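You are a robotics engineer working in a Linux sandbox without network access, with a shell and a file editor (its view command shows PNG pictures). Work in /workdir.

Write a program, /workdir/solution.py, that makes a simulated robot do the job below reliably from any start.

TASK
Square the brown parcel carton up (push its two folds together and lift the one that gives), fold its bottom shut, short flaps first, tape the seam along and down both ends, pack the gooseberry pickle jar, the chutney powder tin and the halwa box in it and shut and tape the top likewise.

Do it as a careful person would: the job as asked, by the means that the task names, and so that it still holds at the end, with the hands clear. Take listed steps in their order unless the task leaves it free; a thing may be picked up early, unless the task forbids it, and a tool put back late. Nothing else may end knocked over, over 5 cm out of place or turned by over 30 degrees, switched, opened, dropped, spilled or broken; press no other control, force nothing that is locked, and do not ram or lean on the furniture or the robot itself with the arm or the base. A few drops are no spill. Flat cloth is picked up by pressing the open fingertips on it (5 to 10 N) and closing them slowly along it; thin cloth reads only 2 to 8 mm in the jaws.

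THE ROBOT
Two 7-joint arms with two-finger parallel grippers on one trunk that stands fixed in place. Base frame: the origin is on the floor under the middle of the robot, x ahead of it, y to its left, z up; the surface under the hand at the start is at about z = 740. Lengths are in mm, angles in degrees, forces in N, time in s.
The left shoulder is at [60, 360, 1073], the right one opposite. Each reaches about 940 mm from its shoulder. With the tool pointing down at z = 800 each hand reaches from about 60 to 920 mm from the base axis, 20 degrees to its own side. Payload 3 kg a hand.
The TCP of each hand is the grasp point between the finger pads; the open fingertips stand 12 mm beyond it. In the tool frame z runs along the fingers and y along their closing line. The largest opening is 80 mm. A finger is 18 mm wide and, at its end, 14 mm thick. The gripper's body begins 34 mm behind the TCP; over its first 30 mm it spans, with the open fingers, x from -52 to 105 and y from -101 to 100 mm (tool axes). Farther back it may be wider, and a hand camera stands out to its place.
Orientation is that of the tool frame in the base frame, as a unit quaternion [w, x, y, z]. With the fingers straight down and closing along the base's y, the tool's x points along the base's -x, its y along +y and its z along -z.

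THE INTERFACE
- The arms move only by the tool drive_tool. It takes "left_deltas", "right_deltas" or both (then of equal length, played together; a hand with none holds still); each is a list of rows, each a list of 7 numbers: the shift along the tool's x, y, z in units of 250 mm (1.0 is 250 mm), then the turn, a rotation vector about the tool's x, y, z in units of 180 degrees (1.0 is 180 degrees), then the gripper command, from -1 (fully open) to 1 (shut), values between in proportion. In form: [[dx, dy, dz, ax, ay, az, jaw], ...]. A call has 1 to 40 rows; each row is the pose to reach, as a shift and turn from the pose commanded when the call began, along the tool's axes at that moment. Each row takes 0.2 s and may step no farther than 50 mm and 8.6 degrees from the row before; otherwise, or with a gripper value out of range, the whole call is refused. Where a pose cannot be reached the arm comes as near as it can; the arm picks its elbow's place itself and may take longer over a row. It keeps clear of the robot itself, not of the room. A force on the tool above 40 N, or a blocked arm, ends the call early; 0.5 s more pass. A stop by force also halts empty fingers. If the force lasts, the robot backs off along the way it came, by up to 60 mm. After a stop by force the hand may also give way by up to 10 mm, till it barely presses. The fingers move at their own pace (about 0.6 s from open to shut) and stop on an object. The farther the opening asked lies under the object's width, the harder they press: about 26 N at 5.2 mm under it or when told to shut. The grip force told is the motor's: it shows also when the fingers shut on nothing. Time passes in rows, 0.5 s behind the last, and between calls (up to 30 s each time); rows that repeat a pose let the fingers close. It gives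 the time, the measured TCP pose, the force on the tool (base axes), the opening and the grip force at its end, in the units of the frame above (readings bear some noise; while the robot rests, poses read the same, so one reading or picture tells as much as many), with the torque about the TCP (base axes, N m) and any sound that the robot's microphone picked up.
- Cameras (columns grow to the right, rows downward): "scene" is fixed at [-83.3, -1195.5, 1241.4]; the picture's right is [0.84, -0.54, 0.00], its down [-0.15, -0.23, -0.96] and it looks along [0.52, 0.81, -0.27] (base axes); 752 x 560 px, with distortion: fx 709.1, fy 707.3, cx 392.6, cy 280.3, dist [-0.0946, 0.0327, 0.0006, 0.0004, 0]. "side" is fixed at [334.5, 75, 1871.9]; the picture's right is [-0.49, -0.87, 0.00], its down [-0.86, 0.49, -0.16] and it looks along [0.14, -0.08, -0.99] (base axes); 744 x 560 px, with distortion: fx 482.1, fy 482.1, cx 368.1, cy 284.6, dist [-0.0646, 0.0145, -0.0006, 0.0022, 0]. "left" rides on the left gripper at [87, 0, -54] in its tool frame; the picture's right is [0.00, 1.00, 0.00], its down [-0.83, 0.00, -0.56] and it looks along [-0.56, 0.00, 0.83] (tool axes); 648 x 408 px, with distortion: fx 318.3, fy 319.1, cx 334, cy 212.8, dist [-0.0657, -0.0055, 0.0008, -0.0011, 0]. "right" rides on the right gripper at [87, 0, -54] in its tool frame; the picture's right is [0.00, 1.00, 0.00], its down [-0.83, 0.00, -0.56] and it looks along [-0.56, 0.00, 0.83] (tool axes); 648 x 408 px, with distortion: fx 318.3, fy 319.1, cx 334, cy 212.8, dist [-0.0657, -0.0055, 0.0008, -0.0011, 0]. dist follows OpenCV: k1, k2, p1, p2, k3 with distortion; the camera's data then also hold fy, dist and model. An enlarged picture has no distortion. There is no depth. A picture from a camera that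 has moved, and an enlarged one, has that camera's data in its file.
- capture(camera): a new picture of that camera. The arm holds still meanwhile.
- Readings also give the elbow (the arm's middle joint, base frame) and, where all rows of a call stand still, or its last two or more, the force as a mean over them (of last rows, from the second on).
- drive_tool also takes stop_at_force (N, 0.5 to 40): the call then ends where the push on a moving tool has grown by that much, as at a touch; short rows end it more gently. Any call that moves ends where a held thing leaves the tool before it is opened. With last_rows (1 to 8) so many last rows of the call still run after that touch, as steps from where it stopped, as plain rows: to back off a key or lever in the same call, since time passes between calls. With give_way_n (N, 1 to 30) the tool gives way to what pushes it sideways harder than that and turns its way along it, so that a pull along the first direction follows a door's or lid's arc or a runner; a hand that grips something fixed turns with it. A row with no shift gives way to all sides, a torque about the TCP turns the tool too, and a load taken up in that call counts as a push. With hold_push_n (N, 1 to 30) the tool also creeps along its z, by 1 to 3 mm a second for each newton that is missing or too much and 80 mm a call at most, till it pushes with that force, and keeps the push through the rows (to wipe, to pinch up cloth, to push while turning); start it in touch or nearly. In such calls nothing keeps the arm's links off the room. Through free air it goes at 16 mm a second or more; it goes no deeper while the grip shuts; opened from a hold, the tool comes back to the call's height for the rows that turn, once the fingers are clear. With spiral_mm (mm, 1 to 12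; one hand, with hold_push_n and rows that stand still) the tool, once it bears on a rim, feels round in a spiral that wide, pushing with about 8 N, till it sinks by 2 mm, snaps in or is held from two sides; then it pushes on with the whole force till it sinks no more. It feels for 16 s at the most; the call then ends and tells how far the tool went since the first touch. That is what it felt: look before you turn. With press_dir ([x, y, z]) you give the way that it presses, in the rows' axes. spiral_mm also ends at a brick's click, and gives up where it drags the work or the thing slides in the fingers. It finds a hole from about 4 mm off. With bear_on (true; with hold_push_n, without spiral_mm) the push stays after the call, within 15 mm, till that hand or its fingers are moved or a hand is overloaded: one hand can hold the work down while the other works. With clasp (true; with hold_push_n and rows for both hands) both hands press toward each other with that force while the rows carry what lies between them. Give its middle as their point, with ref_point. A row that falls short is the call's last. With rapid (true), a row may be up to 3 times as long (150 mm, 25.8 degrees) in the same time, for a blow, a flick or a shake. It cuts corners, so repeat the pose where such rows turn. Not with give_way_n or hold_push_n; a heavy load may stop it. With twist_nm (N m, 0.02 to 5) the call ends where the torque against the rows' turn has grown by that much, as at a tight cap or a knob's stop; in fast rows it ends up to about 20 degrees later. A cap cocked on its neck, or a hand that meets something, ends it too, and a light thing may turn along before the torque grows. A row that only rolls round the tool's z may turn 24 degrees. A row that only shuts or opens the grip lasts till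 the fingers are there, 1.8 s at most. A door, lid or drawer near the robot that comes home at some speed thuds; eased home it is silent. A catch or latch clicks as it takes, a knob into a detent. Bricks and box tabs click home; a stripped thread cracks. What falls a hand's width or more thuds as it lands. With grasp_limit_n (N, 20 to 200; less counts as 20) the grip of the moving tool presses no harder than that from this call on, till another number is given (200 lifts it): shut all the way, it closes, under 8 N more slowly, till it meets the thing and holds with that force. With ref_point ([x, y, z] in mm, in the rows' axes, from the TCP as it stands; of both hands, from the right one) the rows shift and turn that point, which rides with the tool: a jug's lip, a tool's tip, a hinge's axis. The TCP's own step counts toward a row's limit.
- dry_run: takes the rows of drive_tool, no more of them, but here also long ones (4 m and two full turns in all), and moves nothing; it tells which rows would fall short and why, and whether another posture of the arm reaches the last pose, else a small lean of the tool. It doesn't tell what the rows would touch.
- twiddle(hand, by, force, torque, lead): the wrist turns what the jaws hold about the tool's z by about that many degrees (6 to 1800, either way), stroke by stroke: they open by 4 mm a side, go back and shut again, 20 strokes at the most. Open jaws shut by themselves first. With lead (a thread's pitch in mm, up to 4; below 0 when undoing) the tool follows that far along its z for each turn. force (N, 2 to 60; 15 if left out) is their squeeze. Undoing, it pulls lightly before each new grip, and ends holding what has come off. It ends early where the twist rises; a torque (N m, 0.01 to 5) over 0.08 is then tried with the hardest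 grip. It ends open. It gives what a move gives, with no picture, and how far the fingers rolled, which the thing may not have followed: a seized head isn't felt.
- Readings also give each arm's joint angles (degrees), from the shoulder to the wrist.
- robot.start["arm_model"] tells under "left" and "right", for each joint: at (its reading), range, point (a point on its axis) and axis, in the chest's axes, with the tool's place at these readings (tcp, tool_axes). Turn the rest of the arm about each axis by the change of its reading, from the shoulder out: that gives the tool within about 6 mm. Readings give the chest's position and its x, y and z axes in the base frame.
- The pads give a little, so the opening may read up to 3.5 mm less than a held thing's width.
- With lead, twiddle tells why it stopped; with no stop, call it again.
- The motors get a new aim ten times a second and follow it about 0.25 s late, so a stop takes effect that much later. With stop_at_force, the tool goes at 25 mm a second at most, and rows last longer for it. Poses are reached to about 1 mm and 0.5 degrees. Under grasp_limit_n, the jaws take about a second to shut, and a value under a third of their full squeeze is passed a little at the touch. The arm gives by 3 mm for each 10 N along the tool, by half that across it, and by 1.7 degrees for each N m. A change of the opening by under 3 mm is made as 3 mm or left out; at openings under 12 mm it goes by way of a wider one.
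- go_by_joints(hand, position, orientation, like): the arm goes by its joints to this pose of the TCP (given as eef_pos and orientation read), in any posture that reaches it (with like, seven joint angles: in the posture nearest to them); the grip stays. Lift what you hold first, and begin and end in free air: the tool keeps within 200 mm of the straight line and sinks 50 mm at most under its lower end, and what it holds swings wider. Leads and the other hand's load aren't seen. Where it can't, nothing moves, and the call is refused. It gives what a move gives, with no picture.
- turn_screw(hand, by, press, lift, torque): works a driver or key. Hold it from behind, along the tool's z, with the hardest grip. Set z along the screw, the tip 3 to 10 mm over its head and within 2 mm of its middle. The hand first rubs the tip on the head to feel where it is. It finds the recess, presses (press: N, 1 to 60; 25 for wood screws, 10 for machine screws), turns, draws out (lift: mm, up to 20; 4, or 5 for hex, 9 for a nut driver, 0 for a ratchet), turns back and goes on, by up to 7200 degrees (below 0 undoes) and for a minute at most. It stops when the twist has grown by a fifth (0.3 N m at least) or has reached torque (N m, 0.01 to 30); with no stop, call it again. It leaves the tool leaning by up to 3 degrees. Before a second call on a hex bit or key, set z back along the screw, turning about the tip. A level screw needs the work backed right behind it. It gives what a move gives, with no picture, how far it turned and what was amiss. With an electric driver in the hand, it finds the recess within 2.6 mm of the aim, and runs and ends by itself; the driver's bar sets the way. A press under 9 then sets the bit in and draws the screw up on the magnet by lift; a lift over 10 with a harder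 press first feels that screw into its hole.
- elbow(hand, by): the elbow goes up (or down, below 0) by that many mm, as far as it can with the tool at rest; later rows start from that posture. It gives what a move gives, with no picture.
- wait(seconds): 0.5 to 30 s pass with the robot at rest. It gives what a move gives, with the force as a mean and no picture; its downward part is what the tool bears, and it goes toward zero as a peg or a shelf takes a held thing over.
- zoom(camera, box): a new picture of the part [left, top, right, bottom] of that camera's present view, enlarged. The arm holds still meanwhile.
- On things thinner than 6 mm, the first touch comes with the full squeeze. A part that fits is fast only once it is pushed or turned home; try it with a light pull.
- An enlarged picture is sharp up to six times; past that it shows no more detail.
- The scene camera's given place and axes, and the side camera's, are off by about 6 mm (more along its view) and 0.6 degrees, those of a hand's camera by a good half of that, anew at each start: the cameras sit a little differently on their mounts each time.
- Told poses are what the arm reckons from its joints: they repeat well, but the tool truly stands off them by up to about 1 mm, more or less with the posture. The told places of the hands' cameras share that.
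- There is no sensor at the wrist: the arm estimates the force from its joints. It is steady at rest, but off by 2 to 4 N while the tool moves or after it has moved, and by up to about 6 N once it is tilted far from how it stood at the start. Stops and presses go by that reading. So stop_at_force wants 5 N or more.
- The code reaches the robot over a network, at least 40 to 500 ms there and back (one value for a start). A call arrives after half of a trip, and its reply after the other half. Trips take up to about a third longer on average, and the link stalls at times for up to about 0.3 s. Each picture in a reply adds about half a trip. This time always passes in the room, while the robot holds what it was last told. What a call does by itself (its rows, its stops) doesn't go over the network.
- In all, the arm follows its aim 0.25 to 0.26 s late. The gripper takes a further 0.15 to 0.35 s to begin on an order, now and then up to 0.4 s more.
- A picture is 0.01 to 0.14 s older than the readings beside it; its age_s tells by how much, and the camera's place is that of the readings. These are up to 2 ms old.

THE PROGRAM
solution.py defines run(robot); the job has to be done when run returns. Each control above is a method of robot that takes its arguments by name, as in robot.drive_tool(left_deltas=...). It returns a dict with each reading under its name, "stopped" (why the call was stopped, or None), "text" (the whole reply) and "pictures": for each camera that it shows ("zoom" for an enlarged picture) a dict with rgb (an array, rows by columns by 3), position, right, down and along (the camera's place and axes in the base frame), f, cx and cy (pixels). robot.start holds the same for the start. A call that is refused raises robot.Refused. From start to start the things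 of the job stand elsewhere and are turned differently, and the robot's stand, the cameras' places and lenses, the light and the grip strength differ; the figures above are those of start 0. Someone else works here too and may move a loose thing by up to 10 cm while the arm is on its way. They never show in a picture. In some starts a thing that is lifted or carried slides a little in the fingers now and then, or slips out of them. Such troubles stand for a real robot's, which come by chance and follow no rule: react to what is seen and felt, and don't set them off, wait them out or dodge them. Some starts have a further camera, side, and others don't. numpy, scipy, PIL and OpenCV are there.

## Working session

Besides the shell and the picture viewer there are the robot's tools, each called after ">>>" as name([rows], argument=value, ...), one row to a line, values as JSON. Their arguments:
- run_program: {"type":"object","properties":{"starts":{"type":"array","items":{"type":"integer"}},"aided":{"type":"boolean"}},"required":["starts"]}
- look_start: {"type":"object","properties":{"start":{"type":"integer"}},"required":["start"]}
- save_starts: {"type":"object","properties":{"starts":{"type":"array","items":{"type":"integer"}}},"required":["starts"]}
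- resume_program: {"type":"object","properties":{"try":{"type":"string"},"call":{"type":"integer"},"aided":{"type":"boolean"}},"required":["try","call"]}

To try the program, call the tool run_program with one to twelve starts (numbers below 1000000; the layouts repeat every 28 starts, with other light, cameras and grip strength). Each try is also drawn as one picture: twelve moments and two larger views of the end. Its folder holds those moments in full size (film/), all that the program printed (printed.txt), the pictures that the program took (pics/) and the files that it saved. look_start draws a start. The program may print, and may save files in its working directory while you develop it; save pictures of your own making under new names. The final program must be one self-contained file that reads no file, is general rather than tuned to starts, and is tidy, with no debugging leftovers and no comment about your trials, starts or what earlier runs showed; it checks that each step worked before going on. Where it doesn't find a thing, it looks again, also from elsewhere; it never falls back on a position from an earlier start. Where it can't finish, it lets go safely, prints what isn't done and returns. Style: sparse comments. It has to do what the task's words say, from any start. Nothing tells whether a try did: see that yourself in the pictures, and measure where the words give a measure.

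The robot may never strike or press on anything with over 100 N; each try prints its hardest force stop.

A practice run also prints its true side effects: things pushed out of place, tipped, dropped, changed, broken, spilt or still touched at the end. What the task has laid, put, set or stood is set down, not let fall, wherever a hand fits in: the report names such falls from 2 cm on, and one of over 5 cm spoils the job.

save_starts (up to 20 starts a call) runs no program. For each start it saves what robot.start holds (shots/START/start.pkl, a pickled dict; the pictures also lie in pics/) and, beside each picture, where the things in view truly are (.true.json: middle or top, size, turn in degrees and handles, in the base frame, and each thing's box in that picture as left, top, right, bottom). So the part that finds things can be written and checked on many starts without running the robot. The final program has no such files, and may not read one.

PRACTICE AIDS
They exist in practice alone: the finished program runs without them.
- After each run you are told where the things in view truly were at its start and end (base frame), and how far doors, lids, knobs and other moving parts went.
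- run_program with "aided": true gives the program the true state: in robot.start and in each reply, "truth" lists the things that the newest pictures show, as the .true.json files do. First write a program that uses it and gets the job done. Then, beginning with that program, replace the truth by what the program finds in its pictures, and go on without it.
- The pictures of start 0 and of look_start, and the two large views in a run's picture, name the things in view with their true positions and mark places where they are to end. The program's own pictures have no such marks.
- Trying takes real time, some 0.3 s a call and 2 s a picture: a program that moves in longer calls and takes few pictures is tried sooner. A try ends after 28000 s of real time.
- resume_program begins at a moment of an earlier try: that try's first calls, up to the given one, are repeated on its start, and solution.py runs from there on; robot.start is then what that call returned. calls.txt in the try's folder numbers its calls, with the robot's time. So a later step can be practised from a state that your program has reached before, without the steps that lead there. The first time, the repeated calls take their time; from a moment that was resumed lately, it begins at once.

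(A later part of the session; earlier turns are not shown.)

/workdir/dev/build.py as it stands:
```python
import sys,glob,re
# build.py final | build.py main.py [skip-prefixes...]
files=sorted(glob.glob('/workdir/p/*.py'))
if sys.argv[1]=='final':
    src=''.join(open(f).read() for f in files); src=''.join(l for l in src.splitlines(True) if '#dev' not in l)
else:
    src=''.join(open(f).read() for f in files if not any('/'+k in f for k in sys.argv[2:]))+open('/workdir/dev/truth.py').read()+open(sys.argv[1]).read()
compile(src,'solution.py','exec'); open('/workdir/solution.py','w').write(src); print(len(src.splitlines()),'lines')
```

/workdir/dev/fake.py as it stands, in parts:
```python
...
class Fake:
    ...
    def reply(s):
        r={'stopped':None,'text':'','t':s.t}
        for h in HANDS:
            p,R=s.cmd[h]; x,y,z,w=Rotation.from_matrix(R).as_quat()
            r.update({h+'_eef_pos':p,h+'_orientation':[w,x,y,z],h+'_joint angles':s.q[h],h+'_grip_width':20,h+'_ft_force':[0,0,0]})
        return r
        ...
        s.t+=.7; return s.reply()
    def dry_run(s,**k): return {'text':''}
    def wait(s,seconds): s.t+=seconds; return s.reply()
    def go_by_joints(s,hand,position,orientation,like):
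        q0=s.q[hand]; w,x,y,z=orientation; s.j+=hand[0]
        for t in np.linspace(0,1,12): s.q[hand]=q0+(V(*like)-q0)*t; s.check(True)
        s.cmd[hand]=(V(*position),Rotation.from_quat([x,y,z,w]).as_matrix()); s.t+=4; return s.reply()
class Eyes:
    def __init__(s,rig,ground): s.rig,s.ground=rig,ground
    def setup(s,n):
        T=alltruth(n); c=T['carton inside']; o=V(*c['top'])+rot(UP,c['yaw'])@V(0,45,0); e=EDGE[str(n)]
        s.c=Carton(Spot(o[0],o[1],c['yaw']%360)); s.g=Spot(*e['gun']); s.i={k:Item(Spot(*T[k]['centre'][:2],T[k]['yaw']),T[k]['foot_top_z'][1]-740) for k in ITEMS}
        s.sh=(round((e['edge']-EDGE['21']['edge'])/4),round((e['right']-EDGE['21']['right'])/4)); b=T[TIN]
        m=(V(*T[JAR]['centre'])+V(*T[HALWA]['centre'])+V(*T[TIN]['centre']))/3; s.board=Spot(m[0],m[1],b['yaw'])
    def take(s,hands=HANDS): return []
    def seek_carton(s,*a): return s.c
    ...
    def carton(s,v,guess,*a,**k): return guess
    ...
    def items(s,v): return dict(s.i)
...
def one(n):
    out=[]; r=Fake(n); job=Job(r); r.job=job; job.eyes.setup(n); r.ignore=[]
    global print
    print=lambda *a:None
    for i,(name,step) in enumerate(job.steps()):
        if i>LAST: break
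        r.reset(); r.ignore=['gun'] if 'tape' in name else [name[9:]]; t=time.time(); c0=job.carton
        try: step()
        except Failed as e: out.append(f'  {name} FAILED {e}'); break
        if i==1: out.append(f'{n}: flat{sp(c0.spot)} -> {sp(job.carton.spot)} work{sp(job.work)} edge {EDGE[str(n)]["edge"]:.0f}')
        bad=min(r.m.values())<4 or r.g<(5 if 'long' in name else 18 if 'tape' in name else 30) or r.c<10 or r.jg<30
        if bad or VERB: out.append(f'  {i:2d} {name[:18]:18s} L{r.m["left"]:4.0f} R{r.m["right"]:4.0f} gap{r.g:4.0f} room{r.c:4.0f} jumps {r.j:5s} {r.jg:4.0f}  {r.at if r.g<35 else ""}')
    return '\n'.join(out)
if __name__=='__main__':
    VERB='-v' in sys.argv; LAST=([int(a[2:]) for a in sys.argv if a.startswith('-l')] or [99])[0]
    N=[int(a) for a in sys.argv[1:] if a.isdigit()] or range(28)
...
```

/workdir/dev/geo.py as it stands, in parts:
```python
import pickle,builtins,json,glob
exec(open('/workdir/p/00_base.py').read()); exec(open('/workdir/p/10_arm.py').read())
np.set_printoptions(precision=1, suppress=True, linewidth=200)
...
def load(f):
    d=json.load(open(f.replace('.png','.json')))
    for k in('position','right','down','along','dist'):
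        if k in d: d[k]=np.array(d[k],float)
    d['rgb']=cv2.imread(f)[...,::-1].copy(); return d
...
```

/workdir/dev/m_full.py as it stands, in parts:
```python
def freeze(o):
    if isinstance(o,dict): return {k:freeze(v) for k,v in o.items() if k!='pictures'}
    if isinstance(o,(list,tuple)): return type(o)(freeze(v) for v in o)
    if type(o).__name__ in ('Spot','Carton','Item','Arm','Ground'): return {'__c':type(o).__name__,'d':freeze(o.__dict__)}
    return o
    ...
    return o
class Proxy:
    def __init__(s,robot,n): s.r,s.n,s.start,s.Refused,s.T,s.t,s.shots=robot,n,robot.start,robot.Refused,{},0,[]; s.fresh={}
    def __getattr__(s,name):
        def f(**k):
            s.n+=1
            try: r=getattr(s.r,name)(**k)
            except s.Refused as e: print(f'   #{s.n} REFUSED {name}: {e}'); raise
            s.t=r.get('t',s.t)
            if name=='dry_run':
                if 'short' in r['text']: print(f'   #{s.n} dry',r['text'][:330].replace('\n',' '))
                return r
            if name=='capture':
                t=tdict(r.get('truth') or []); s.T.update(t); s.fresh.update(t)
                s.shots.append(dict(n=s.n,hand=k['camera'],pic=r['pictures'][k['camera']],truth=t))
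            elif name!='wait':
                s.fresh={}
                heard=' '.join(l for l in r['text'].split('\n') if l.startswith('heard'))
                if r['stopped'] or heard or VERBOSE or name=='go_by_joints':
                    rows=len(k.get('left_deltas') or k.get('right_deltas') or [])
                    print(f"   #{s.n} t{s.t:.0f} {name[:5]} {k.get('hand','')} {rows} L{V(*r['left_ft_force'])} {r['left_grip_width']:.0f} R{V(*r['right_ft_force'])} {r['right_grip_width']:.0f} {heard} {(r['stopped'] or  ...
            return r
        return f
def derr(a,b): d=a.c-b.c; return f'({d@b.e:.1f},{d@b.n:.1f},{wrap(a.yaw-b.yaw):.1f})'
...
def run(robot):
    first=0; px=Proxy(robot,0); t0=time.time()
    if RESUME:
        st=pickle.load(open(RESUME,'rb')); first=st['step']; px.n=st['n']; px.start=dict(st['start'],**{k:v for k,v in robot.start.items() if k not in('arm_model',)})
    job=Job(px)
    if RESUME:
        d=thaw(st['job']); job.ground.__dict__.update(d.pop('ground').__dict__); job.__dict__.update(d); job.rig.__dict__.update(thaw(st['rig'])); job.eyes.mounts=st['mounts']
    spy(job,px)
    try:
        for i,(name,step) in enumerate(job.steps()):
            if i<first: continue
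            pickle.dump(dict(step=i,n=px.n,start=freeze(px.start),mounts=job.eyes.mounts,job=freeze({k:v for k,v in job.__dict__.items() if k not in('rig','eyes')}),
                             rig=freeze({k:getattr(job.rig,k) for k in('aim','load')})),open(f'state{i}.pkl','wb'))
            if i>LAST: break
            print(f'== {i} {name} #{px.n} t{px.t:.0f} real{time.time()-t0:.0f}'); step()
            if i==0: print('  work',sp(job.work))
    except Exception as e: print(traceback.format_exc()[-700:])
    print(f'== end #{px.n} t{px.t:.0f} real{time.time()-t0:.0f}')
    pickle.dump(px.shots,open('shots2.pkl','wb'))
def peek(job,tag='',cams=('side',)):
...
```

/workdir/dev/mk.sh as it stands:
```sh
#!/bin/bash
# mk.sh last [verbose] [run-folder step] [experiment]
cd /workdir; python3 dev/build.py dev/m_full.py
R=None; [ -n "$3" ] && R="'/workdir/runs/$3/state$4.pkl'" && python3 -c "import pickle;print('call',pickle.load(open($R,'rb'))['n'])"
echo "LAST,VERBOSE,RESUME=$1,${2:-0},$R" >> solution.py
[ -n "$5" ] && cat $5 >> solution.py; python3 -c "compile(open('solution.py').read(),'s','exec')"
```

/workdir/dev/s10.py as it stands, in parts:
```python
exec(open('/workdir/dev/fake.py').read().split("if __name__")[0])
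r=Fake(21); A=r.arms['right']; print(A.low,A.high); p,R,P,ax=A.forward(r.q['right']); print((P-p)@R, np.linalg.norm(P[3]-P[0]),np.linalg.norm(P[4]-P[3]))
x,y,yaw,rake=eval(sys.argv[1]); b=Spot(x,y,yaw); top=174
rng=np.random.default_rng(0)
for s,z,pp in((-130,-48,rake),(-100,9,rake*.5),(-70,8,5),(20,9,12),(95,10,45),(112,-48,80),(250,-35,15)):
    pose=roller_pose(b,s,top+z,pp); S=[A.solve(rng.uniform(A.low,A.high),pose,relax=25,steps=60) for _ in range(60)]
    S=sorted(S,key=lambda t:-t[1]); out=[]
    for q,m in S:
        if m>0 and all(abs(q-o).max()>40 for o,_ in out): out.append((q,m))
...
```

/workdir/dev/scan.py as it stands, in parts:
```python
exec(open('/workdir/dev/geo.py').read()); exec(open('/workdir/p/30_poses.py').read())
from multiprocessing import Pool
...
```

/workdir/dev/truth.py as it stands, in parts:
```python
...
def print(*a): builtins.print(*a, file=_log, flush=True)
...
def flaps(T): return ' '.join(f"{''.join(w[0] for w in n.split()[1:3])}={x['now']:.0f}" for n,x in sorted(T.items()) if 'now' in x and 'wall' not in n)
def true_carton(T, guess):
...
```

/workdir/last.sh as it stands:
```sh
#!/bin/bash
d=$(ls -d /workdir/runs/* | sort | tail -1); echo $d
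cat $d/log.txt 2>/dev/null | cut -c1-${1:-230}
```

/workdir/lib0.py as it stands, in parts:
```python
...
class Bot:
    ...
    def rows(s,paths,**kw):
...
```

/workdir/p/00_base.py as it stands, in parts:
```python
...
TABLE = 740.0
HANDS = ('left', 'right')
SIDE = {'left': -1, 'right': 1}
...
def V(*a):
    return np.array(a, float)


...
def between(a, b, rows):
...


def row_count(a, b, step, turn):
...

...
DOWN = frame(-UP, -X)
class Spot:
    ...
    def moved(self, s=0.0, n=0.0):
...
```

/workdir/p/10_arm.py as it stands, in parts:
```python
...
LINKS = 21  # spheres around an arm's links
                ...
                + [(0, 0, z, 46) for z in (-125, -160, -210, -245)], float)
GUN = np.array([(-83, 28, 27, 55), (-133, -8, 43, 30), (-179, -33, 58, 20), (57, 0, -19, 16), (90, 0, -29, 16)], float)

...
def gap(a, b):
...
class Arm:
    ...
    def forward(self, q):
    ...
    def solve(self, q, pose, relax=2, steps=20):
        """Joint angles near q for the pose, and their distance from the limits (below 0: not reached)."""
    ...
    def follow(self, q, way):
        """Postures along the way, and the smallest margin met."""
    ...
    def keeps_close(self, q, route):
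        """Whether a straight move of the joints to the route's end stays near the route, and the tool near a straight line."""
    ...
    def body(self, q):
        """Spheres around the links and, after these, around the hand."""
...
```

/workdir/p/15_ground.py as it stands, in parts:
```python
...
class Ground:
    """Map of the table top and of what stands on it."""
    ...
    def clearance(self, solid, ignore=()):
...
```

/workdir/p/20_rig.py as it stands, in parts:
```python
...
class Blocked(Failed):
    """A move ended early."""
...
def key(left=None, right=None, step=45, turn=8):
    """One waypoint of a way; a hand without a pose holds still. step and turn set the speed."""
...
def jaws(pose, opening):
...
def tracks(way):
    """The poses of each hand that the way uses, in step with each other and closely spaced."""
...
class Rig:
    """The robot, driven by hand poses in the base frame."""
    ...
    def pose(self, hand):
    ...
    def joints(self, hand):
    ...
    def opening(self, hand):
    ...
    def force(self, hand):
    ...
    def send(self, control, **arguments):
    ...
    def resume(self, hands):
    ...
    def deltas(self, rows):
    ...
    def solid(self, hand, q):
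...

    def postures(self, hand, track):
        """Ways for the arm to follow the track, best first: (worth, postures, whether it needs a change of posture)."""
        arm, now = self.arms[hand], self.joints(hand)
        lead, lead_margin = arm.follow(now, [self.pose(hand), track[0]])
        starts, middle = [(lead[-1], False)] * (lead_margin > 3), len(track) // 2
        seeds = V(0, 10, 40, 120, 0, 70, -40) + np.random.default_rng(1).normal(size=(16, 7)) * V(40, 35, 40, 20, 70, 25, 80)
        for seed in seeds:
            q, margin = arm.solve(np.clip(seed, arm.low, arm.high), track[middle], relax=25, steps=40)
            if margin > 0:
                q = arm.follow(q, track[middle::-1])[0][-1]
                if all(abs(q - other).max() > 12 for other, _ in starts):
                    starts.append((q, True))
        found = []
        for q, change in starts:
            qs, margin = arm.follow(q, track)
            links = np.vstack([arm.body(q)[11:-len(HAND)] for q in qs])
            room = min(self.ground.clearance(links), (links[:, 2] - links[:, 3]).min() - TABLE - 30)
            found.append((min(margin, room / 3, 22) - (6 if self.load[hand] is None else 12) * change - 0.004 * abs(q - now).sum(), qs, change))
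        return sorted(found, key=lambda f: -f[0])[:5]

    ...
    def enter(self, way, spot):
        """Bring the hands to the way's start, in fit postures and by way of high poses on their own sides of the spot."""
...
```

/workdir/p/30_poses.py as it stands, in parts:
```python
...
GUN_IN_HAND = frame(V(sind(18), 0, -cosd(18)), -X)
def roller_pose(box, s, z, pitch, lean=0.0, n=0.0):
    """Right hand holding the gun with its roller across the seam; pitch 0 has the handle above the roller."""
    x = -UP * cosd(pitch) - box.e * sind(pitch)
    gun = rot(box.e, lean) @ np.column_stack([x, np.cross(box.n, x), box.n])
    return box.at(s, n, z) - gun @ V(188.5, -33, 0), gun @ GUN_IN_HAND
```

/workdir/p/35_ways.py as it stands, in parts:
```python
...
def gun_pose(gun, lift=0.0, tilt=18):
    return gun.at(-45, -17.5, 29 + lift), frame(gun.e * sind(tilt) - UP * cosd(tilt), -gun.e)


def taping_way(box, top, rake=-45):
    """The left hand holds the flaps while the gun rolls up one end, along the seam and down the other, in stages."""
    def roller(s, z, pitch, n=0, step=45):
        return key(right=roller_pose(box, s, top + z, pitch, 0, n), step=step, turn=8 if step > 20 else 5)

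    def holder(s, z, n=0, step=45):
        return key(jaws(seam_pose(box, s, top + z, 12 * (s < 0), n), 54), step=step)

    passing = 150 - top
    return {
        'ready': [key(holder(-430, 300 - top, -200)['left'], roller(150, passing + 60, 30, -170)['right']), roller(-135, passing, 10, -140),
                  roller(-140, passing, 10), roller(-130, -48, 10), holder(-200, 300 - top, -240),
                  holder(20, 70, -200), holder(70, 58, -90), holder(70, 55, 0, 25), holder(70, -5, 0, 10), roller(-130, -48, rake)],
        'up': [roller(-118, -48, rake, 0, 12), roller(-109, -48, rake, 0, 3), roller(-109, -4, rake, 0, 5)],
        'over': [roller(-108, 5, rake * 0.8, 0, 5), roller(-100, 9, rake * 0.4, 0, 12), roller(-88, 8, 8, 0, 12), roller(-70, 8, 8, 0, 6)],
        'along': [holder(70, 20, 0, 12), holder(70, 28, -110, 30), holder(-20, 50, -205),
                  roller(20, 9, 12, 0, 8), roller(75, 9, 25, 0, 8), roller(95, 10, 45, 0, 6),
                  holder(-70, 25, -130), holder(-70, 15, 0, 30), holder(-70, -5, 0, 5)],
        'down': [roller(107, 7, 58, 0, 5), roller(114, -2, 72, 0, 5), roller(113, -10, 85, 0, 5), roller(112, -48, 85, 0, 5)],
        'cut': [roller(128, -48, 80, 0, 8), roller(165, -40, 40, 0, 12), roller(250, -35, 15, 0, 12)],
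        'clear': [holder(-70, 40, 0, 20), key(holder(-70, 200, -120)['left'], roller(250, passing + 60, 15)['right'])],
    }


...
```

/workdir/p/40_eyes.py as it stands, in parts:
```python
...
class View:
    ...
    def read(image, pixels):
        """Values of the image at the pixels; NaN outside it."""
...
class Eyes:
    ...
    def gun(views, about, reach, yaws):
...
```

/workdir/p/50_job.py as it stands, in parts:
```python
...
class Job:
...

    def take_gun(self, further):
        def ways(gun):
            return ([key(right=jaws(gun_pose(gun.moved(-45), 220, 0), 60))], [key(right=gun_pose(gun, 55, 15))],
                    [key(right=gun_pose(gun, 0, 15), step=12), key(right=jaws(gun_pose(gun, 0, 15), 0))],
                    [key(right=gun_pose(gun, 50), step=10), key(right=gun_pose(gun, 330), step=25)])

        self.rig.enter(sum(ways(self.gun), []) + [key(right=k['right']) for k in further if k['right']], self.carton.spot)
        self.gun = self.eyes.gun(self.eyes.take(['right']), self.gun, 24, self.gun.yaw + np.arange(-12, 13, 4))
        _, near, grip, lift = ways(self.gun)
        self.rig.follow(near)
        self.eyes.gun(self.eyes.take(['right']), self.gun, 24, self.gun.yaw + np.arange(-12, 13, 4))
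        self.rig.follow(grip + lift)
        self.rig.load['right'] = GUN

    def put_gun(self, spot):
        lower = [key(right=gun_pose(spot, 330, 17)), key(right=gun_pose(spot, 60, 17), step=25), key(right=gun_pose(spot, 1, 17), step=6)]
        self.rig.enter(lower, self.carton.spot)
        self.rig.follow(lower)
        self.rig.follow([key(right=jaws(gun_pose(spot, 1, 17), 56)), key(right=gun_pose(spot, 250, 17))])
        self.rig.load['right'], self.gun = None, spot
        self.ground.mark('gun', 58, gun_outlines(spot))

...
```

```bash
cd /workdir; export OMP_NUM_THREADS=1; time python3 dev/s9.py "[(x,y) for x in (450,520,590,650) for y in (-40,-120,-200)]" -35 174 "range(30,211,20)"; python3 dev/s10.py "520,-120,90,-35" | tail -7
```

```text
                30           50           70           90           110          130          150          170          190          210     
(450, -40)  -99          -99          -99          -11            7/ 7/ 35+   16/17/ 48+   -8          -46          -99          -41        
(450, -120)  -99          -98          -91            0/ 0/ 17+    1/ 4/ 18+   11/12/ 36-  -16          -99          -99           -8        
(450, -200)   -7          -74          -52          -33/-18/-33+  -29/ 7/-29-   -6/-0/  3+  -17          -99          -99           -8/ 6/ -1+
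(520, -40)  -99          -99          -72           -7            2/ 2/ 21+    7/10/ 29+  -29          -41          -99          -99        
(520, -120)  -99          -99           -8          -37/ 0/-37+  -13/ 4/-12+   -6/ 1/  2-  -39          -71          -99          -72        
(520, -200)  -68          -94          -15          -83/-46/-83+  -98/17/-85+   -7          -37          -99          -35          -66        
(590, -40)  -99          -99          -99           -4          -13/11/-12-  -10/ 8/ -4+  -35          -13          -84          -99        
(590, -120)  -99          -99          -23/ 0/-23+  -56/-54/-56+  -80/11/-80+   -3          -55          -19          -35          -99        
(590, -200)  -99          -53           -9         -122/ 6/-78+ -213/20/-68+  -25          -51          -56          -99          -99        
(650, -40)  -99          -99          -99           -2          -70/-60/-70+  -11          -40          -50          -99          -99        
(650, -120)  -99          -99          -41          -96/ 0/-64+ -143/18/-83+  -20          -49          -46          -99          -99        
(650, -200)  -99          -99           -8         -252/ 8/-91+ -208/15/-86+  -27          -31          -35          -99          -99        
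(-130, -48, -35) [ 520. -385. 1001.] [-63 -33  62 163 154  54  78]10 [ 16 -18 -25 160 155  39  44]9 [ 108   48 -105  165  156   61   92]8
(-100, 9, -17.5) [ 520. -308. 1093.] [-118   54  117  158 -147   33  -54]16 [  60  -51  -61  158 -148   31  -50]16 [-48 -53  62 157 149  30  88]15
(-70, 8, 5) [ 520. -206. 1113.] [  10  -26    9  150 -129   23  -44]24 [-47 -62  78 146 142  10  94]22 [ 133   62 -103  145  143   10   92]21
(20, 9, 12) [ 520.  -93. 1114.] [   4  -19   30  143 -105   33  -61]31 [  53  -17  -14  144 -109   45  -66]30 [  97  -30  -54  146 -115   63  -73]28
(95, 10, 45) [ 520.   85. 1081.] [ 64  12  -6 118 -91  67 -98]56 [ -56  -35  104  119  -68   40 -102]55 [111  22 -59 118 -80  53 -99]53
(112, -48, 80) [520. 172. 931.] [  66   44   -1   95  -93   83 -122]55 [  30   55   45   97 -121  107 -127]43 [ -70  -66  120   98  -49   49 -132]33
(250, -35, 15) [ 520.  147. 1070.] [ 66  17  -8 111 -90  57 -71]63 [  24   21   40  111 -100   69  -72]63 [105  26 -54 111 -77  43 -73]59
real	0m35.733s
user	1m0.152s
sys	0m0.208s
```

```bash
cd /workdir; python3 - <<'E'
s=open('p/35_ways.py').read()
s=s.replace("def taping_way(box, top, rake=-45):","def taping_way(box, top, rake=10):")
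s=s.replace("return gun.at(-45, -17.5, 29 + lift)","return gun.at(-29, -17.5, 29 + lift)")
open('p/35_ways.py','w').write(s)
s=open('p/30_poses.py').read()
s=s.replace("V(188.5, -33, 0)","V(172.5, -33, 0)")
open('p/30_poses.py','w').write(s)
s=open('p/10_arm.py').read()
s=s.replace("[(-83, 28, 27, 55), (-133, -8, 43, 30), (-179, -33, 58, 20), (57, 0, -19, 16), (90, 0, -29, 16)]","[(-68, 28, 22, 55), (-118, -8, 38, 30), (-164, -33, 53, 20), (72, 0, -24, 16), (105, 0, -34, 16)]")
open('p/10_arm.py','w').write(s)
s=open('p/50_job.py').read()
a=s.index("    def take_gun"); b=s.index("    def put_gun")
s=s[:a]+'''    def take_gun(self, further):
        def ways(gun):
            def at(s, lift, opening, step=45):
                return key(right=jaws(gun_pose(gun.moved(s), lift, 15), opening), step=step)

            return ([key(right=jaws(gun_pose(gun.moved(-60), 220, 0), 60))],
                    [at(-16, 55, 60), at(-16, 0, 60, 12), *[at(-16, 0, 30)] * 4, at(4, 0, 30, 4), at(4, 0, 0)],
                    [key(right=gun_pose(gun, 50), step=10), key(right=gun_pose(gun, 330), step=25)])

        self.rig.enter(sum(ways(self.gun), []) + [key(right=k['right']) for k in further if k['right']], self.carton.spot)
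        self.gun = self.eyes.gun(self.eyes.take(['right']), self.gun, 24, self.gun.yaw + np.arange(-12, 13, 4))
        _, grip, lift = ways(self.gun)
        self.rig.follow(grip + lift)
        self.rig.load['right'] = GUN

'''+s[b:]
open('p/50_job.py','w').write(s)
E
cat > dev/x.py <<'E'
def loc(job,h):
    p,R=job.rig.pose(h); b=job.carton.spot
    if h=='right': p=p+R@GUN_IN_HAND.T@V(172.5,-33,0)
    d=p-b.c; return f'({d@b.e:.0f},{d@b.n:.0f},{d[2]:.0f})'
def gunin(job):
    x=job.rig.robot.fresh.get('blue tape gun')
    if not x: return '?'
    p,R=job.rig.pose('right'); G=R@GUN_IN_HAND.T
    return f"c{G.T@(V(*x['centre'])-p)}"+''.join(f" h{G.T@(V(*h['centre'] if isinstance(h,dict) else h)-p)}" for h in (x.get('handles') or []))
def st(job,tag,cams=('right',)):
    b=job.carton.spot; rig=job.rig; px=rig.robot; T=V(*rig.reply['right_torque'])@b.n; w=rig.opening('right'); F={h:V(rig.force(h)@b.e,rig.force(h)@b.n,rig.force(h)[2]) for h in HANDS}; px.fresh={}
    for c in cams: px.capture(camera=c)
    try: t=true_carton(px.fresh,job.carton); o=f'{derr(t.spot,b)} {flaps({k:v for k,v in px.fresh.items() if "back b" in k or "front b" in k})}'
    except Exception: o=''
    print(f"  #{px.n} {tag} R{loc(job,'right')} FR{F['right']} FL{F['left']} T{T:.2f} w{w:.1f} {gunin(job)} {o} {rig.heard}"); rig.heard=''
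def tape(self):
    box=self.carton.spot; rig=self.rig; top=self.carton.hinge+6
    stages=taping_way(box,top); whole=sum(stages.values(),[])
    self.take_gun(whole); st(self,'lifted'); print(rig.robot.fresh.get('blue tape gun')); rig.enter(whole,box)
    rig.follow(stages.pop('ready')); st(self,'ready',('right','side'))
    pickle.dump(dict(pickle.load(open('state7.pkl','rb')),n=rig.robot.n,rig=freeze({k:getattr(rig,k) for k in('aim','load')})),open('stateR.pkl','wb'))
    for s,z in ((-118,-48),(-114,-48),(-111,-48),(-108,-48),(-105,-48),(-102,-48),(-102,-40),(-102,-32),(-102,-24),(-102,-16),(-102,-8),(-125,-8)):
        rig.follow([key(right=roller_pose(box,s,top+z,10),step=4)]); st(self,(s,z))
Job.tape=tape
E
sed -i "s/if r\['stopped'\] or heard or VERBOSE/if r['stopped'] or heard and VERBOSE is not None or VERBOSE/" dev/m_full.py
dev/mk.sh 7 None 069_start21 7 dev/x.py
```

```text
1500 lines
call 58
```

>>> resume_program(try="069_start21", call=58, aided=true)

```text
start 21: the program ran to its end; ended at 220 s after 16 calls; force stops 0; side effects: parcel gun is still touched; picture: runs/070_start21/film.png
truly, at the start (base frame, mm): brown parcel carton middle [490.0, -10.0, 742.0], turned -90.0 degrees; gooseberry pickle jar middle [606.0, 249.0, 782.0], turned 59.0 degrees; brown parcel carton inside top [445.0, -10.0, 813.0], turned -90.0 degrees; chutney powder tin middle [529.0, 295.0, 783.0], turned 59.0 degrees; halwa box middle [452.0, 341.0, 778.0], turned 59.0 degrees; brown parcel carton back wall middle [490.0, -150.0, 751.0], turned to 178.0 degrees (shut 90.0, open 0.0); brown parcel carton left wall middle [490.0, 20.0, 748.0], turned to 2.0 degrees (shut 90.0, open 0.0); brown parcel carton back bottom flap middle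 [404.0, -150.0, 751.0], turned to 0.0 degrees (shut 90.0, open 0.0); brown parcel carton right wall middle [490.0, -180.0, 744.0], turned to 2.0 degrees (shut 90.0, open 0.0); brown parcel carton front bottom flap middle [404.0, -10.0, 742.0], turned to 0.0 degrees (shut 90.0, open 0.0); brown parcel carton back top flap middle [576.0, -150.0, 751.0], turned to 0.0 degrees (shut 90.0, open 0.0); brown parcel carton left bottom flap middle [408.0, 20.0, 748.0], turned to 0.0 degrees (shut 90.0, open 0.0); brown parcel carton front top flap middle [576.0, -10.0, 742.0], turned to 0.0 degrees (shut 90.0, open 0.0); brown parcel carton right bottom flap middle [408.0, -180.0, 744.0], turned to -0.0 degrees (shut 90.0, open 0.0); brown parcel carton left top flap middle [572.0, 20.0, 748.0], turned to 0.0 degrees (shut 90.0, open 0.0); food board middle [529.0, 295.0, 744.0], turned 59.0 degrees
truly, at the end (base frame, mm): brown parcel carton middle [390.0, -70.0, 861.0], turned -115.0 degrees; gooseberry pickle jar middle [606.0, 249.0, 782.0], turned 59.0 degrees; brown parcel carton inside top [456.0, -100.0, 906.0], turned -115.0 degrees; chutney powder tin middle [529.0, 295.0, 783.0], turned 59.0 degrees; halwa box middle [452.0, 341.0, 778.0], turned 59.0 degrees; blue tape gun middle [519.0, 38.0, 1015.0], turned 67.0 degrees; brown parcel carton left bottom flap middle [481.0, -42.0, 909.0], turned to 88.6 degrees (shut 90.0, open 0.0); brown parcel carton front bottom flap middle [415.0, -81.0, 936.0], turned to 48.8 degrees (shut 90.0, open 0.0); brown parcel carton back bottom flap middle [493.0, -124.0, 934.0], turned to 52.1 degrees (shut 90.0, open 0.0); brown parcel carton left wall middle [497.0, -10.0, 861.0], turned to 87.3 degrees (shut 90.0, open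 0.0); brown parcel carton right bottom flap middle [428.0, -164.0, 909.0], turned to 88.6 degrees (shut 90.0, open 0.0); brown parcel carton back wall middle [518.0, -136.0, 861.0], turned to 92.7 degrees (shut 90.0, open 0.0); brown parcel carton front top flap middle [391.0, -71.0, 775.0], turned to 1.3 degrees (shut 90.0, open 0.0); brown parcel carton right wall middle [412.0, -196.0, 861.0], turned to 87.3 degrees (shut 90.0, open 0.0); brown parcel carton left top flap middle [497.0, -10.0, 779.0], turned to -0.3 degrees (shut 90.0, open 0.0); brown parcel carton back top flap middle [517.0, -135.0, 775.0], turned to 1.8 degrees (shut 90.0, open 0.0)
truly, parts that move: brown parcel carton back wall turns from 90 (shut) to 0 (open) degrees: 178 at the start, 92.7 to 178 on the way, 92.7 at the end; brown parcel carton left wall turns from 90 (shut) to 0 (open) degrees: 2 at the start, 2 to 87.3 on the way, 87.3 at the end; brown parcel carton back bottom flap turns from 90 (shut) to 0 (open) degrees: 0 at the start, -1 to 90 on the way, 52.1 at the end; brown parcel carton right wall turns from 90 (shut) to 0 (open) degrees: 2 at the start, 2 to 87.3 on the way, 87.3 at the end; brown parcel carton front bottom flap turns from 90 (shut) to 0 (open) degrees: 0 at the start, -1.5 to 48.8 on the way, 48.8 at the end; brown parcel carton back top flap turns from 90 (shut) to 0 (open) degrees: 0 at the start, 0 to 3.9 on the way, 1.8 at the end; brown parcel carton left bottom flap turns from 90 (shut) to 0 (open) degrees: 0 at the start, 0 to 89.7 on the way, 88.6 at the end; brown parcel carton front top flap turns from 90 (shut) to 0 (open) degrees: 0 at the start, 0 to 1.4 on the way, 1.3 at the end
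```

```bash
cd /workdir; ./last.sh 260
```

```text
/workdir/runs/070_start21
== 7 tape the bottom #58 t0 real0
gun 0.9842913150787354 0.8870967741935484
  #63 gun (520.9,-381.3,9.4) (0.7,-1.5,-0.6)
  #65 lifted R(190,322,359) FR[-1.8 -0.2 -5.8] FL[-0.6  0.9  1. ] T-0.42 w22.0 c[29.5 16.8 -0.1] h[-64.5  -0.2   0.8] (1.1,-0.8,-0.1) bb=52 fb=49 
{'name': 'blue tape gun', 'centre': [521.0, -382.0, 1099.0], 'size': [307.0, 125.0, 58.0], 'yaw': 9.0, 'tilt': 0, 'foot_top_z': [1069.0, 1129.0], 'handles': [[431.0, -414.0, 1100.0]]}
   #66 t201 go_by left 0 L[0.9 0.5 1.3] 30 R[-1.   2.1 -4.8] 22   q[-58.  -2.  59. 135.   6.  86.  20.]
   #67 t203 go_by left 0 L[-0.8  0.8 -1. ] 30 R[ 0.   1.4 -4.6] 22   q[-44. -30.  33. 139.  26.  76.  42.]
   #68 t205 go_by right 0 L[-0.4  0.1 -0.2] 30 R[ 0.7  1.8 -6.6] 22   q[-93.  28.  96.  92. -57.  88.  -8.]
   #69 REFUSED go_by_joints: it found no way there; nothing moved
   #70 REFUSED go_by_joints: it found no way there; nothing moved
   #71 REFUSED go_by_joints: it found no way there; nothing moved
   #72 dry left hand would fall short: row 14, 15, 16, 17, 18, 19, 20 (row 14: the arm would meet the other arm; short by 29.0 mm and 1.0 degrees; another posture of the arm reaches the last pose)
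                                             ~~~~^^
  File "solution.py", line 1521, in tape
    rig.follow(stages.pop('ready')); st(self,'ready',('right','side'))
    ~~~~~~~~~~^^^^^^^^^^^^^^^^^^^^^
  File "solution.py", line 350, in follow
    return all(self.drive({h: own[i:i + 40] for h, own in rows.items()}, options) for i in range(0, total, 40))
  File "solution.py", line 350, in <genexpr>
    return all(self.drive({h: own[i:i + 40] for h, own in rows.items()}, options) for i in range(0, total, 40))
               ~~~~~~~~~~^^^^^^^^^^^^^^^^^^^^^^^^^^^^^^^^^^^^^^^^^^^^^^^^^^^^^^^^
  File "solution.py", line 371, in drive
    raise Blocked(why)
<run_path>.Blocked: a pose is out of reach

== end #74 t220 real85
```

```bash
cd /workdir; python3 - <<'E'
s=open('dev/m_full.py').read()
s=s.replace("""except s.Refused as e: print(f'   #{s.n} REFUSED {name}: {e}'); raise""","""except s.Refused as e: print(f'   #{s.n} REFUSED {name}: {e}',k.get('hand',''),V(*k.get('like',[])).round(),V(*k.get('position',[])).round()); raise""")
open('dev/m_full.py','w').write(s)
E
cat > dev/m_jump.py <<'E'
def run(robot):
    g=Ground(); rig=Rig(robot,g); rng=np.random.default_rng(3); A=rig.arms['right']; out=[]
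    rig.follow([key((V(400,500,1150),DOWN),(V(450,-350,1200),DOWN))])
    n=0
    while n<70:
        now=rig.joints('right'); q=np.clip(now+rng.normal(size=7)*V(45,30,45,25,50,35,60)*rng.uniform(.2,1.3),A.low+6,A.high-6)
        p,R=A.forward(q)[:2]; line=np.linspace(now,q,21); B=[A.body(x) for x in line]
        if not(300<p[0]<700 and -600<p[1]<-100 and 1100<p[2]<1450) or min((b[6:,2]-b[6:,3]).min() for b in B)<1000 or max(b[:,1].max() for b in B)>100 or min(b[18:,0].min() for b in B)<120: continue
        n+=1; P=np.array([A.forward(x)[0] for x in line]); ch=np.linspace(P[0],P[-1],30)
        dev=np.linalg.norm(P[:,None]-ch,axis=2).min(1).max(); sink=ch[:,2].min()-P[:,2].min(); own=min(gap(b[18:],b[:8]) for b in B)
        x,y,z,w=Rotation.from_matrix(R).as_quat().tolist(); t=rig.reply['t']
        try: rig.send('go_by_joints',hand='right',position=p.tolist(),orientation=[w,x,y,z],like=q.tolist()); r=f"ok {rig.reply['t']-t:.1f}s off{abs(rig.joints('right')-q).max():.0f} {rig.reply['stopped'] or ''}"
        except Refused as e: r='REF '+str(e)[:60]
        if 'REF' in r or dev>150 or sink>30 or abs(rig.joints('right')-q).max()>4: print(f'{n} {now.round().astype(int)}->{q.round().astype(int)} dev{dev:.0f} sink{sink:.0f} own{own:.0f} {r}')
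E
python3 dev/build.py dev/m_jump.py
```

```text
1441 lines
```

>>> run_program(starts=[21], aided=true)

```text
start 21: the program ran to its end; ended at 125 s after 71 calls; force stops 0; side effects: none; picture: runs/071_start21/film.png
truly, at the start (base frame, mm): brown parcel carton middle [490.0, -10.0, 742.0], turned -90.0 degrees; gooseberry pickle jar middle [606.0, 249.0, 782.0], turned 59.0 degrees; brown parcel carton inside top [445.0, -10.0, 813.0], turned -90.0 degrees; chutney powder tin middle [529.0, 295.0, 783.0], turned 59.0 degrees; halwa box middle [452.0, 341.0, 778.0], turned 59.0 degrees; brown parcel carton back wall middle [490.0, -150.0, 751.0], turned to 178.0 degrees (shut 90.0, open 0.0); brown parcel carton left wall middle [490.0, 20.0, 748.0], turned to 2.0 degrees (shut 90.0, open 0.0); brown parcel carton back bottom flap middle [404.0, -150.0, 751.0], turned to 0.0 degrees (shut 90.0, open 0.0); brown parcel carton right wall middle [490.0, -180.0, 744.0], turned to 2.0 degrees (shut 90.0, open 0.0); brown parcel carton front bottom flap middle [404.0, -10.0, 742.0], turned to 0.0 degrees (shut 90.0, open 0.0); brown parcel carton back top flap middle [576.0, -150.0, 751.0], turned to 0.0 degrees (shut 90.0, open 0.0); brown parcel carton left bottom flap middle [408.0, 20.0, 748.0], turned to 0.0 degrees (shut 90.0, open 0.0); brown parcel carton front top flap middle [576.0, -10.0, 742.0], turned to 0.0 degrees (shut 90.0, open 0.0); brown parcel carton right bottom flap middle [408.0, -180.0, 744.0], turned to -0.0 degrees (shut 90.0, open 0.0); brown parcel carton left top flap middle [572.0, 20.0, 748.0], turned to 0.0 degrees (shut 90.0, open 0.0); food board middle [529.0, 295.0, 744.0], turned 59.0 degrees
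truly, at the end (base frame, mm): brown parcel carton middle [490.0, -10.0, 742.0], turned -90.0 degrees; gooseberry pickle jar middle [606.0, 249.0, 782.0], turned 59.0 degrees; brown parcel carton inside top [445.0, -10.0, 813.0], turned -90.0 degrees; chutney powder tin middle [529.0, 295.0, 783.0], turned 59.0 degrees; halwa box middle [452.0, 341.0, 778.0], turned 59.0 degrees
truly, parts that move: brown parcel carton back wall turns from 90 (shut) to 0 (open) degrees: 178 at the start, 178 to 178 on the way, 178 at the end; brown parcel carton left wall turns from 90 (shut) to 0 (open) degrees: 2 at the start, 2 to 2 on the way, 2 at the end; brown parcel carton back bottom flap turns from 90 (shut) to 0 (open) degrees: 0 at the start, 0 to 0 on the way, 0 at the end; brown parcel carton right wall turns from 90 (shut) to 0 (open) degrees: 2 at the start, 2 to 2 on the way, 2 at the end; brown parcel carton front bottom flap turns from 90 (shut) to 0 (open) degrees: 0 at the start, 0 to 0 on the way, 0 at the end; brown parcel carton back top flap turns from 90 (shut) to 0 (open) degrees: 0 at the start, 0 to 0 on the way, 0 at the end; brown parcel carton left bottom flap turns from 90 (shut) to 0 (open) degrees: 0 at the start, 0 to 0 on the way, 0 at the end; brown parcel carton front top flap turns from 90 (shut) to 0 (open) degrees: 0 at the start, 0 to 0 on the way, 0 at the end
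```

```bash
cd /workdir; ./last.sh 200
```

```text
/workdir/runs/071_start21
1 [ 16 -32 -12 130  -6  81   7]->[ 30  -8 -34  99  -4  79 103] dev5 sink0 own271 ok 3.0s off5 
4 [  8  13 -28  88  -8  91  97]->[ 54 -20 -48  82   0 106  42] dev33 sink0 own385 ok 2.2s off4 
5 [ 50 -19 -46  82   2 106  40]->[ 49  -3 -31  84  -5 110  34] dev9 sink0 own363 ok 1.2s off5 
6 [ 54  -3 -36  84  -5 111  34]->[ 28   0 -39  94   3 173 100] dev46 sink26 own201 ok 2.4s off7 
7 [ 35   0 -46  94   4 173 100]->[ 30  -5 -38  87 -13 173 113] dev1 sink0 own202 REF it found no way there; nothing moved
8 [ 35   0 -46  94   4 173 100]->[ 12   4  -6 123  59 173 113] dev9 sink0 own192 REF it found no way there; nothing moved
9 [ 35   0 -46  94   4 173 100]->[ 31  14 -61 125  33 173  99] dev6 sink0 own161 REF it found no way there; nothing moved
12 [ 41  39 -70  89  14 161  61]->[ 91 -13 -64  86 -32 173  37] dev40 sink0 own217 ok 2.2s off5 
13 [ 86 -11 -60  87 -34 172  33]->[  81   23 -137   95   21  146  113] dev53 sink22 own218 ok 2.9s off5 
14 [  75   25 -134   95   21  147  110]->[  70   26 -148   92   41  140  113] dev4 sink0 own257 ok 1.2s off4 
20 [-27  38  24  90  36 161 111]->[-29  36  41  95  76 173 113] dev11 sink0 own241 REF it found no way there; nothing moved
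22 [-19  31  24  95  41 165 101]->[-40  75 153  74 -80 148 113] dev76 sink30 own226 ok 4.2s off67 
26 [-65  18  88  87 -15 102 105]->[-70  21  75  82  -3 104 106] dev4 sink0 own371 ok 1.3s off5 
30 [-133   28  106  107   38  145   30]->[-140   25  117  105   43  144   16] dev1 sink0 own241 ok 1.0s off4 
31 [-136   29  115  106   42  141   19]->[-140   10  155  116   -7  109   -1] dev20 sink0 own246 ok 2.0s off9 
37 [-107   19   83   70   14  153   86]->[-140   -8  103   55   -6  152   93] dev14 sink0 own265 ok 2.4s off8 
39 [-124   -2  105   74   25  124   88]->[-97  -9  98  73 -16  91 113] dev29 sink8 own333 ok 1.8s off5 
44 [-86 -20  94  96 -43  91  18]->[-136  -15  158   98   21  134   47] dev82 sink23 own287 ok 2.4s off9 
45 [-128  -16  149   98   21  135   45]->[-158    4  158  124   63  162   24] dev13 sink0 own206 ok 1.8s off26 
48 [-130   19  138  129   20   93   66]->[-125   18  142  127   27   90   79] dev2 sink0 own223 ok 1.2s off5 
49 [-120   19  138  127   26   90   80]->[-131   21  132  132   26   84   85] dev5 sink0 own231 ok 1.1s off6 
53 [-87  37 108 125  21 100  83]->[-109   73  104  103  -14  101  113] dev51 sink0 own207 ok 2.5s off4 
58 [-127   42  110  126   29   91   98]->[-158   13  129  146   79   93   42] dev34 sink0 own206 ok 2.8s off8 
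59 [-150   16  121  146   77   89   43]->[-151   19  116  147   91  106   46] dev5 sink0 own192 ok 1.3s off7 
60 [-144   24  110  147   88  101   46]->[-151    2  125  109  103  124  113] dev31 sink0 own189 ok 2.3s off11 
61 [-140    3  115  109  102  124  113]->[-145   -7  117  109   94  123   84] dev4 sink0 own347 ok 1.5s off8 
62 [-138   -9  110  109   96  125   84]->[-128    7  122  129  140  115  113] dev5 sink0 own291 REF it found no way there; nothing moved
65 [-124  -14  116  115  154  143   99]->[-133  -22  110  121  158  138  113] dev7 sink0 own322 ok 1.9s off4 
```

```bash
cd /workdir; python3 - <<'E'
s=open('p/20_rig.py').read()
a=s.index("    def postures(self, hand, track):")
new='''    def room(self, hand, postures):
        """How near the arm's links come to the table and what stands on it."""
        links = np.vstack([self.arms[hand].body(q)[11:LINKS] for q in postures])
        return min(self.ground.clearance(links), (links[:, 2] - links[:, 3]).min() - TABLE - 20)

    def postures(self, hand, track):
        """Ways for the arm to follow the track, best first: (worth, postures, whether it needs a change of posture)."""
        arm, now = self.arms[hand], self.joints(hand)
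        lead, lead_margin = arm.follow(now, [self.pose(hand), track[0]])
        starts, middle = [(lead[-1], False)] * (lead_margin > 0), len(track) // 2
        seeds = V(0, 10, 40, 120, 0, 70, -40) + np.random.default_rng(1).normal(size=(20, 7)) * V(40, 35, 40, 20, 70, 25, 80)
        for seed in seeds:
            q, margin = arm.solve(np.clip(seed, arm.low, arm.high), track[middle], relax=25, steps=40)
            if margin > 0:
                q, margin = arm.solve(arm.follow(q, track[middle::-1])[0][-1], track[0], relax=6)
                if margin > 9 and all(abs(q - other).max() > 12 for other, _ in starts):
                    starts.append((q, True))
        found = []
        for q, change in starts:
            qs, margin = arm.follow(q, track)
            effort = change * (4 + 0.01 * abs(q - now).sum()) + 0.02 * (abs(q[0]) + abs(q[2]))
            found.append((min(margin, self.room(hand, qs) / 3, 22) - effort, qs, change))
        return sorted(found, key=lambda f: -f[0])[:6]

    def ease(self, hand, way):
        """The worth of the hand's best postures for the way."""
        return max((worth for worth, _, _ in self.postures(hand, tracks(way)[hand])), default=-100)

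    def plan(self, way, failed):
        """The changes of posture, by hand, that suit the way best, keep the arms apart and are none of the failed sets."""
        choices = {h: [(worth, qs[0], change, [self.solid(h, q) for q in qs]) for worth, qs, change in self.postures(h, track)]
                   for h, track in tracks(way).items()}

        def worth(chosen):
            own = [choice[0] for choice in chosen.values()]
            if len(own) > 1:
                apart = min(min(gap(a[:LINKS], b), gap(a, b[:LINKS])) for a, b in zip(chosen['left'][3], chosen['right'][3]))
                own.append(min(apart - 25, 40) / 2)
            return min(own) + 0.1 * sum(own)

        sets = [dict(zip(choices, chosen)) for chosen in itertools.product(*choices.values())]
        sets = [s for s in sets if not any(all(abs(s[h][1] - q).max() < 10 for h, q in bad.items()) for bad in failed)]
        if not sets:
            raise Blocked('no posture reaches the work')
        return {h: choice[1] for h, choice in max(sets, key=worth).items() if choice[2]}

    def make_way(self, hand, postures):
        """Move the other hand aside if the arm would come near it in these postures."""
        other = HANDS[hand == 'left']
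        if min(gap(self.solid(hand, q), self.solid(other, self.joints(other))) for q in postures) < 50:
            p, R, _ = self.aim[other]
            self.follow([key(**{other: (V(420, -SIDE[other] * 450, max(p[2], TABLE + 400)), R)})])

    def change_posture(self, hand, posture):
        """Go to the posture by the joints, in legs along a route that stays high."""
        arm, now = self.arms[hand], self.joints(hand)

        def legs(via):
            return np.vstack([np.linspace(a, b, 2 + int(abs(b - a).max() / 15))[1:] for a, b in ((now, via), (via, posture))])

        def worth(via):
            moving = np.vstack([self.solid(hand, q)[LINKS - 3:] for q in legs(via)])
            room = min(self.ground.clearance(moving), (moving[:, 2] - moving[:, 3]).min() - TABLE - 130, moving[:, 0].min() - 100)
            return min(room, 60) - 0.1 * np.linalg.norm(via - middle)

        middle = (now + posture) / 2
        noise = np.random.default_rng(1).normal(size=(30, 7)) * V(20, 20, 20, 20, 30, 30, 10)
        route = legs(max(np.clip(np.vstack([middle, middle + noise]), arm.low + 18, arm.high - 18), key=worth))
        self.make_way(hand, route)
        while len(route):
            count = next(n for n in range(len(route), 0, -1) if n == 1 or arm.keeps_close(self.joints(hand), route[:n]))
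            p, R = arm.forward(route[count - 1])[:2]
            x, y, z, w = Rotation.from_matrix(R).as_quat().tolist()
            self.send('go_by_joints', hand=hand, position=p.tolist(), orientation=[w, x, y, z], like=route[count - 1].tolist())
            self.resume([hand])
            if self.reply['stopped']:
                raise Blocked(self.reply['stopped'])
            route = route[count:]

    def faults(self, way):
        """The sets of present postures, by hand, in which the way cannot be followed."""
        track = tracks(way)
        postures = {h: self.arms[h].follow(self.joints(h), [self.pose(h)] + own)[0][1:] for h, own in track.items()}
        if len(track) == 1:
            self.make_way(*next(iter(postures.items())))
        chosen = np.unique(np.linspace(0, len(next(iter(track.values()))) - 1, 40).round().astype(int))
        text = self.rehearse({h: [own[i] for i in chosen] for h, own in track.items()})
        if 'other arm' in text:
            return [{h: postures[h][0] for h in track}]
        return [{h: postures[h][0]} for h in track if f'{h} hand would fall short' in text or self.room(h, postures[h]) < 10]

    def rehearse(self, rows):
        """What the robot says about the rows, or about as many of them as it takes."""
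        try:
            return self.robot.dry_run(**self.deltas({h: [jaws(pose, 80) for pose in own] for h, own in rows.items()}))['text']
        except self.robot.Refused:
            count = len(next(iter(rows.values()))) * 4 // 5
            return self.rehearse({h: own[:count] for h, own in rows.items()}) if count else ''

    def enter(self, way, spot):
        """Bring the hands to the way's start, in fit postures and by way of high poses on their own sides of the spot."""
        outer, failed = {}, []
        for h, ((p, R, *_), *_) in tracks(way).items():
            y = spot.c[1] - SIDE[h] * max(190, SIDE[h] * (spot.c[1] - p[1]))
            outer[h] = V(min(p[0], 520), y, max(p[2], TABLE + 350)), R
        whole = [key(**outer)] + way
        for _ in range(4):
            faults = self.faults(whole)
            if not faults:
                break
            failed += faults
            for h, posture in self.plan(whole, failed).items():
                try:
                    self.change_posture(h, posture)
                except Refused:
                    failed.append({h: posture})
        self.follow([key(**outer), key(**{h: next(k[h] for k in way if k[h]) for h in outer})])


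'''
open('p/20_rig.py','w').write(s[:a]+new)
s=open('dev/fake.py').read()
s=s.replace("    def dry_run(s,**k): return {'text':''}\n","""    def dry_run(s,**k):
        q=dict(s.q); at=dict(s.cmd); rows={h:k[h+'_deltas'] for h in HANDS if h+'_deltas' in k}; out={}
        for i in range(len(next(iter(rows.values())))):
            for h in rows:
                r=np.array(rows[h][i]); p,R=s.cmd[h]; to=(p+R@r[:3]*250,R@cv2.Rodrigues(r[3:6]*math.pi)[0])
                for pose in between(at[h],to,row_count(at[h],to,45,8)):
                    q[h],m=s.arms[h].solve(q[h],pose,relax=1)
                    if m<.5: A=s.arms[h]; out.setdefault(h,f'{h} hand would fall short {i}j{np.minimum(q[h]-A.low,A.high-q[h]).argmin()+1}')
                at[h]=to
            a,b=[s.arms[h].body(q[h]) for h in HANDS]
            if min(gap(a[:LINKS],b),gap(a,b[:LINKS]))<15: out.setdefault('o',f'other arm {i}')
        if out: s.j+='['+' '.join(v[0]+v.split()[-1] for v in out.values())+']'
        return {'text':' '.join(out.values())}
""").replace("bad=min(r.m.values())<4 or","bad=r.j.count('[')>BAD or min(r.m.values())<0 or").replace("VERB='-v' in sys.argv;","VERB='-v' in sys.argv; BAD=0 if '-j' in sys.argv else 1;").replace("else 18 if","else 12 if")
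open('dev/fake.py','w').write(s)
s=open('dev/m_full.py').read()
s=s.replace("            s.t=r.get('t',s.t)\n","""            s.t=r.get('t',s.t)
            if name in('drive_tool','go_by_joints'): QLOG.append((name,k,{a:b for a,b in r.items() if 'joint a' in a or 'eef' in a or 'orient' in a or a=='stopped'}))
""").replace("class Proxy:","QLOG=[]\nclass Proxy:").replace("    pickle.dump(px.shots,open('shots2.pkl','wb'))","    pickle.dump(px.shots,open('shots2.pkl','wb')); pickle.dump(QLOG,open('qlog.pkl','wb'))")
open('dev/m_full.py','w').write(s)
E
export OMP_NUM_THREADS=1; time python3 dev/fake.py -v 21 0 | cut -c1-120
```

```text
   0 find the things    L  24 R  16 gap 172 room 999 jumps        999  
21: flat(490.0,-10.0,270.0) -> (490.0,-10.0,270.0) work(450.0,-110.0,246.0) edge 312
   1 make room for the  L  99 R  99 gap 999 room 999 jumps        999  
   2 push the carton op L   3 R   5 gap 128 room  22 jumps [r0j7]r[r0j7]lr  150  
   3 square the carton  L   9 R  24 gap 134 room  37 jumps        999  
   4 stand the carton o L  14 R  37 gap  46 room 191 jumps        999  
   5 fold the short bot L  24 R   3 gap 139 room 124 jumps [r0j2]r[r0j7]r  184  
   6 fold the long bott L  31 R  37 gap   7 room 123 jumps        999  [423. -98. 912.][ 481. -124.  970.]
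   7 tape the bottom    L  17 R  13 gap  17 room  37 jumps [o12]rr  300  [ 422. -174.  946.][ 482.  -38. 1097.]
   8 turn the carton ov L  31 R   3 gap 167 room  23 jumps [r0j7]r[l0j7 r0j7]lr  154  
   9 stand the carton o L   3 R  37 gap  74 room 183 jumps        999  
  10 spread the top fla L  14 R  37 gap  36 room 118 jumps        999  
  11 pack the halwa box L  22 R  37 gap 113 room  18 jumps        999  
  12 pack the gooseberr L  29 R  37 gap 135 room  20 jumps        999  
  13 pack the chutney p L  16 R  37 gap  97 room  55 jumps        999  
  14 fold the short top L  50 R   3 gap 139 room 119 jumps [r0j4]r[r0j4]r  178  
  15 fold the long top  L  19 R  37 gap  10 room  81 jumps        999  [423. -98. 843.][ 481. -124.  895.]
  16 tape the top       L   4 R  16 gap  17 room  56 jumps [o13]rr  453  [ 422. -174.  877.][ 482.  -38. 1028.]
   0 find the things    L  15 R  11 gap 172 room 999 jumps        999  
0: flat(438.7,-8.5,277.0) -> (440.0,10.0,278.0) work(470.0,-60.0,242.0) edge 288
   1 make room for the  L  46 R  27 gap 141 room 124 jumps        999  
  push the carton open FAILED no posture reaches the work
real	0m24.453s
user	0m34.073s
sys	0m0.193s
```

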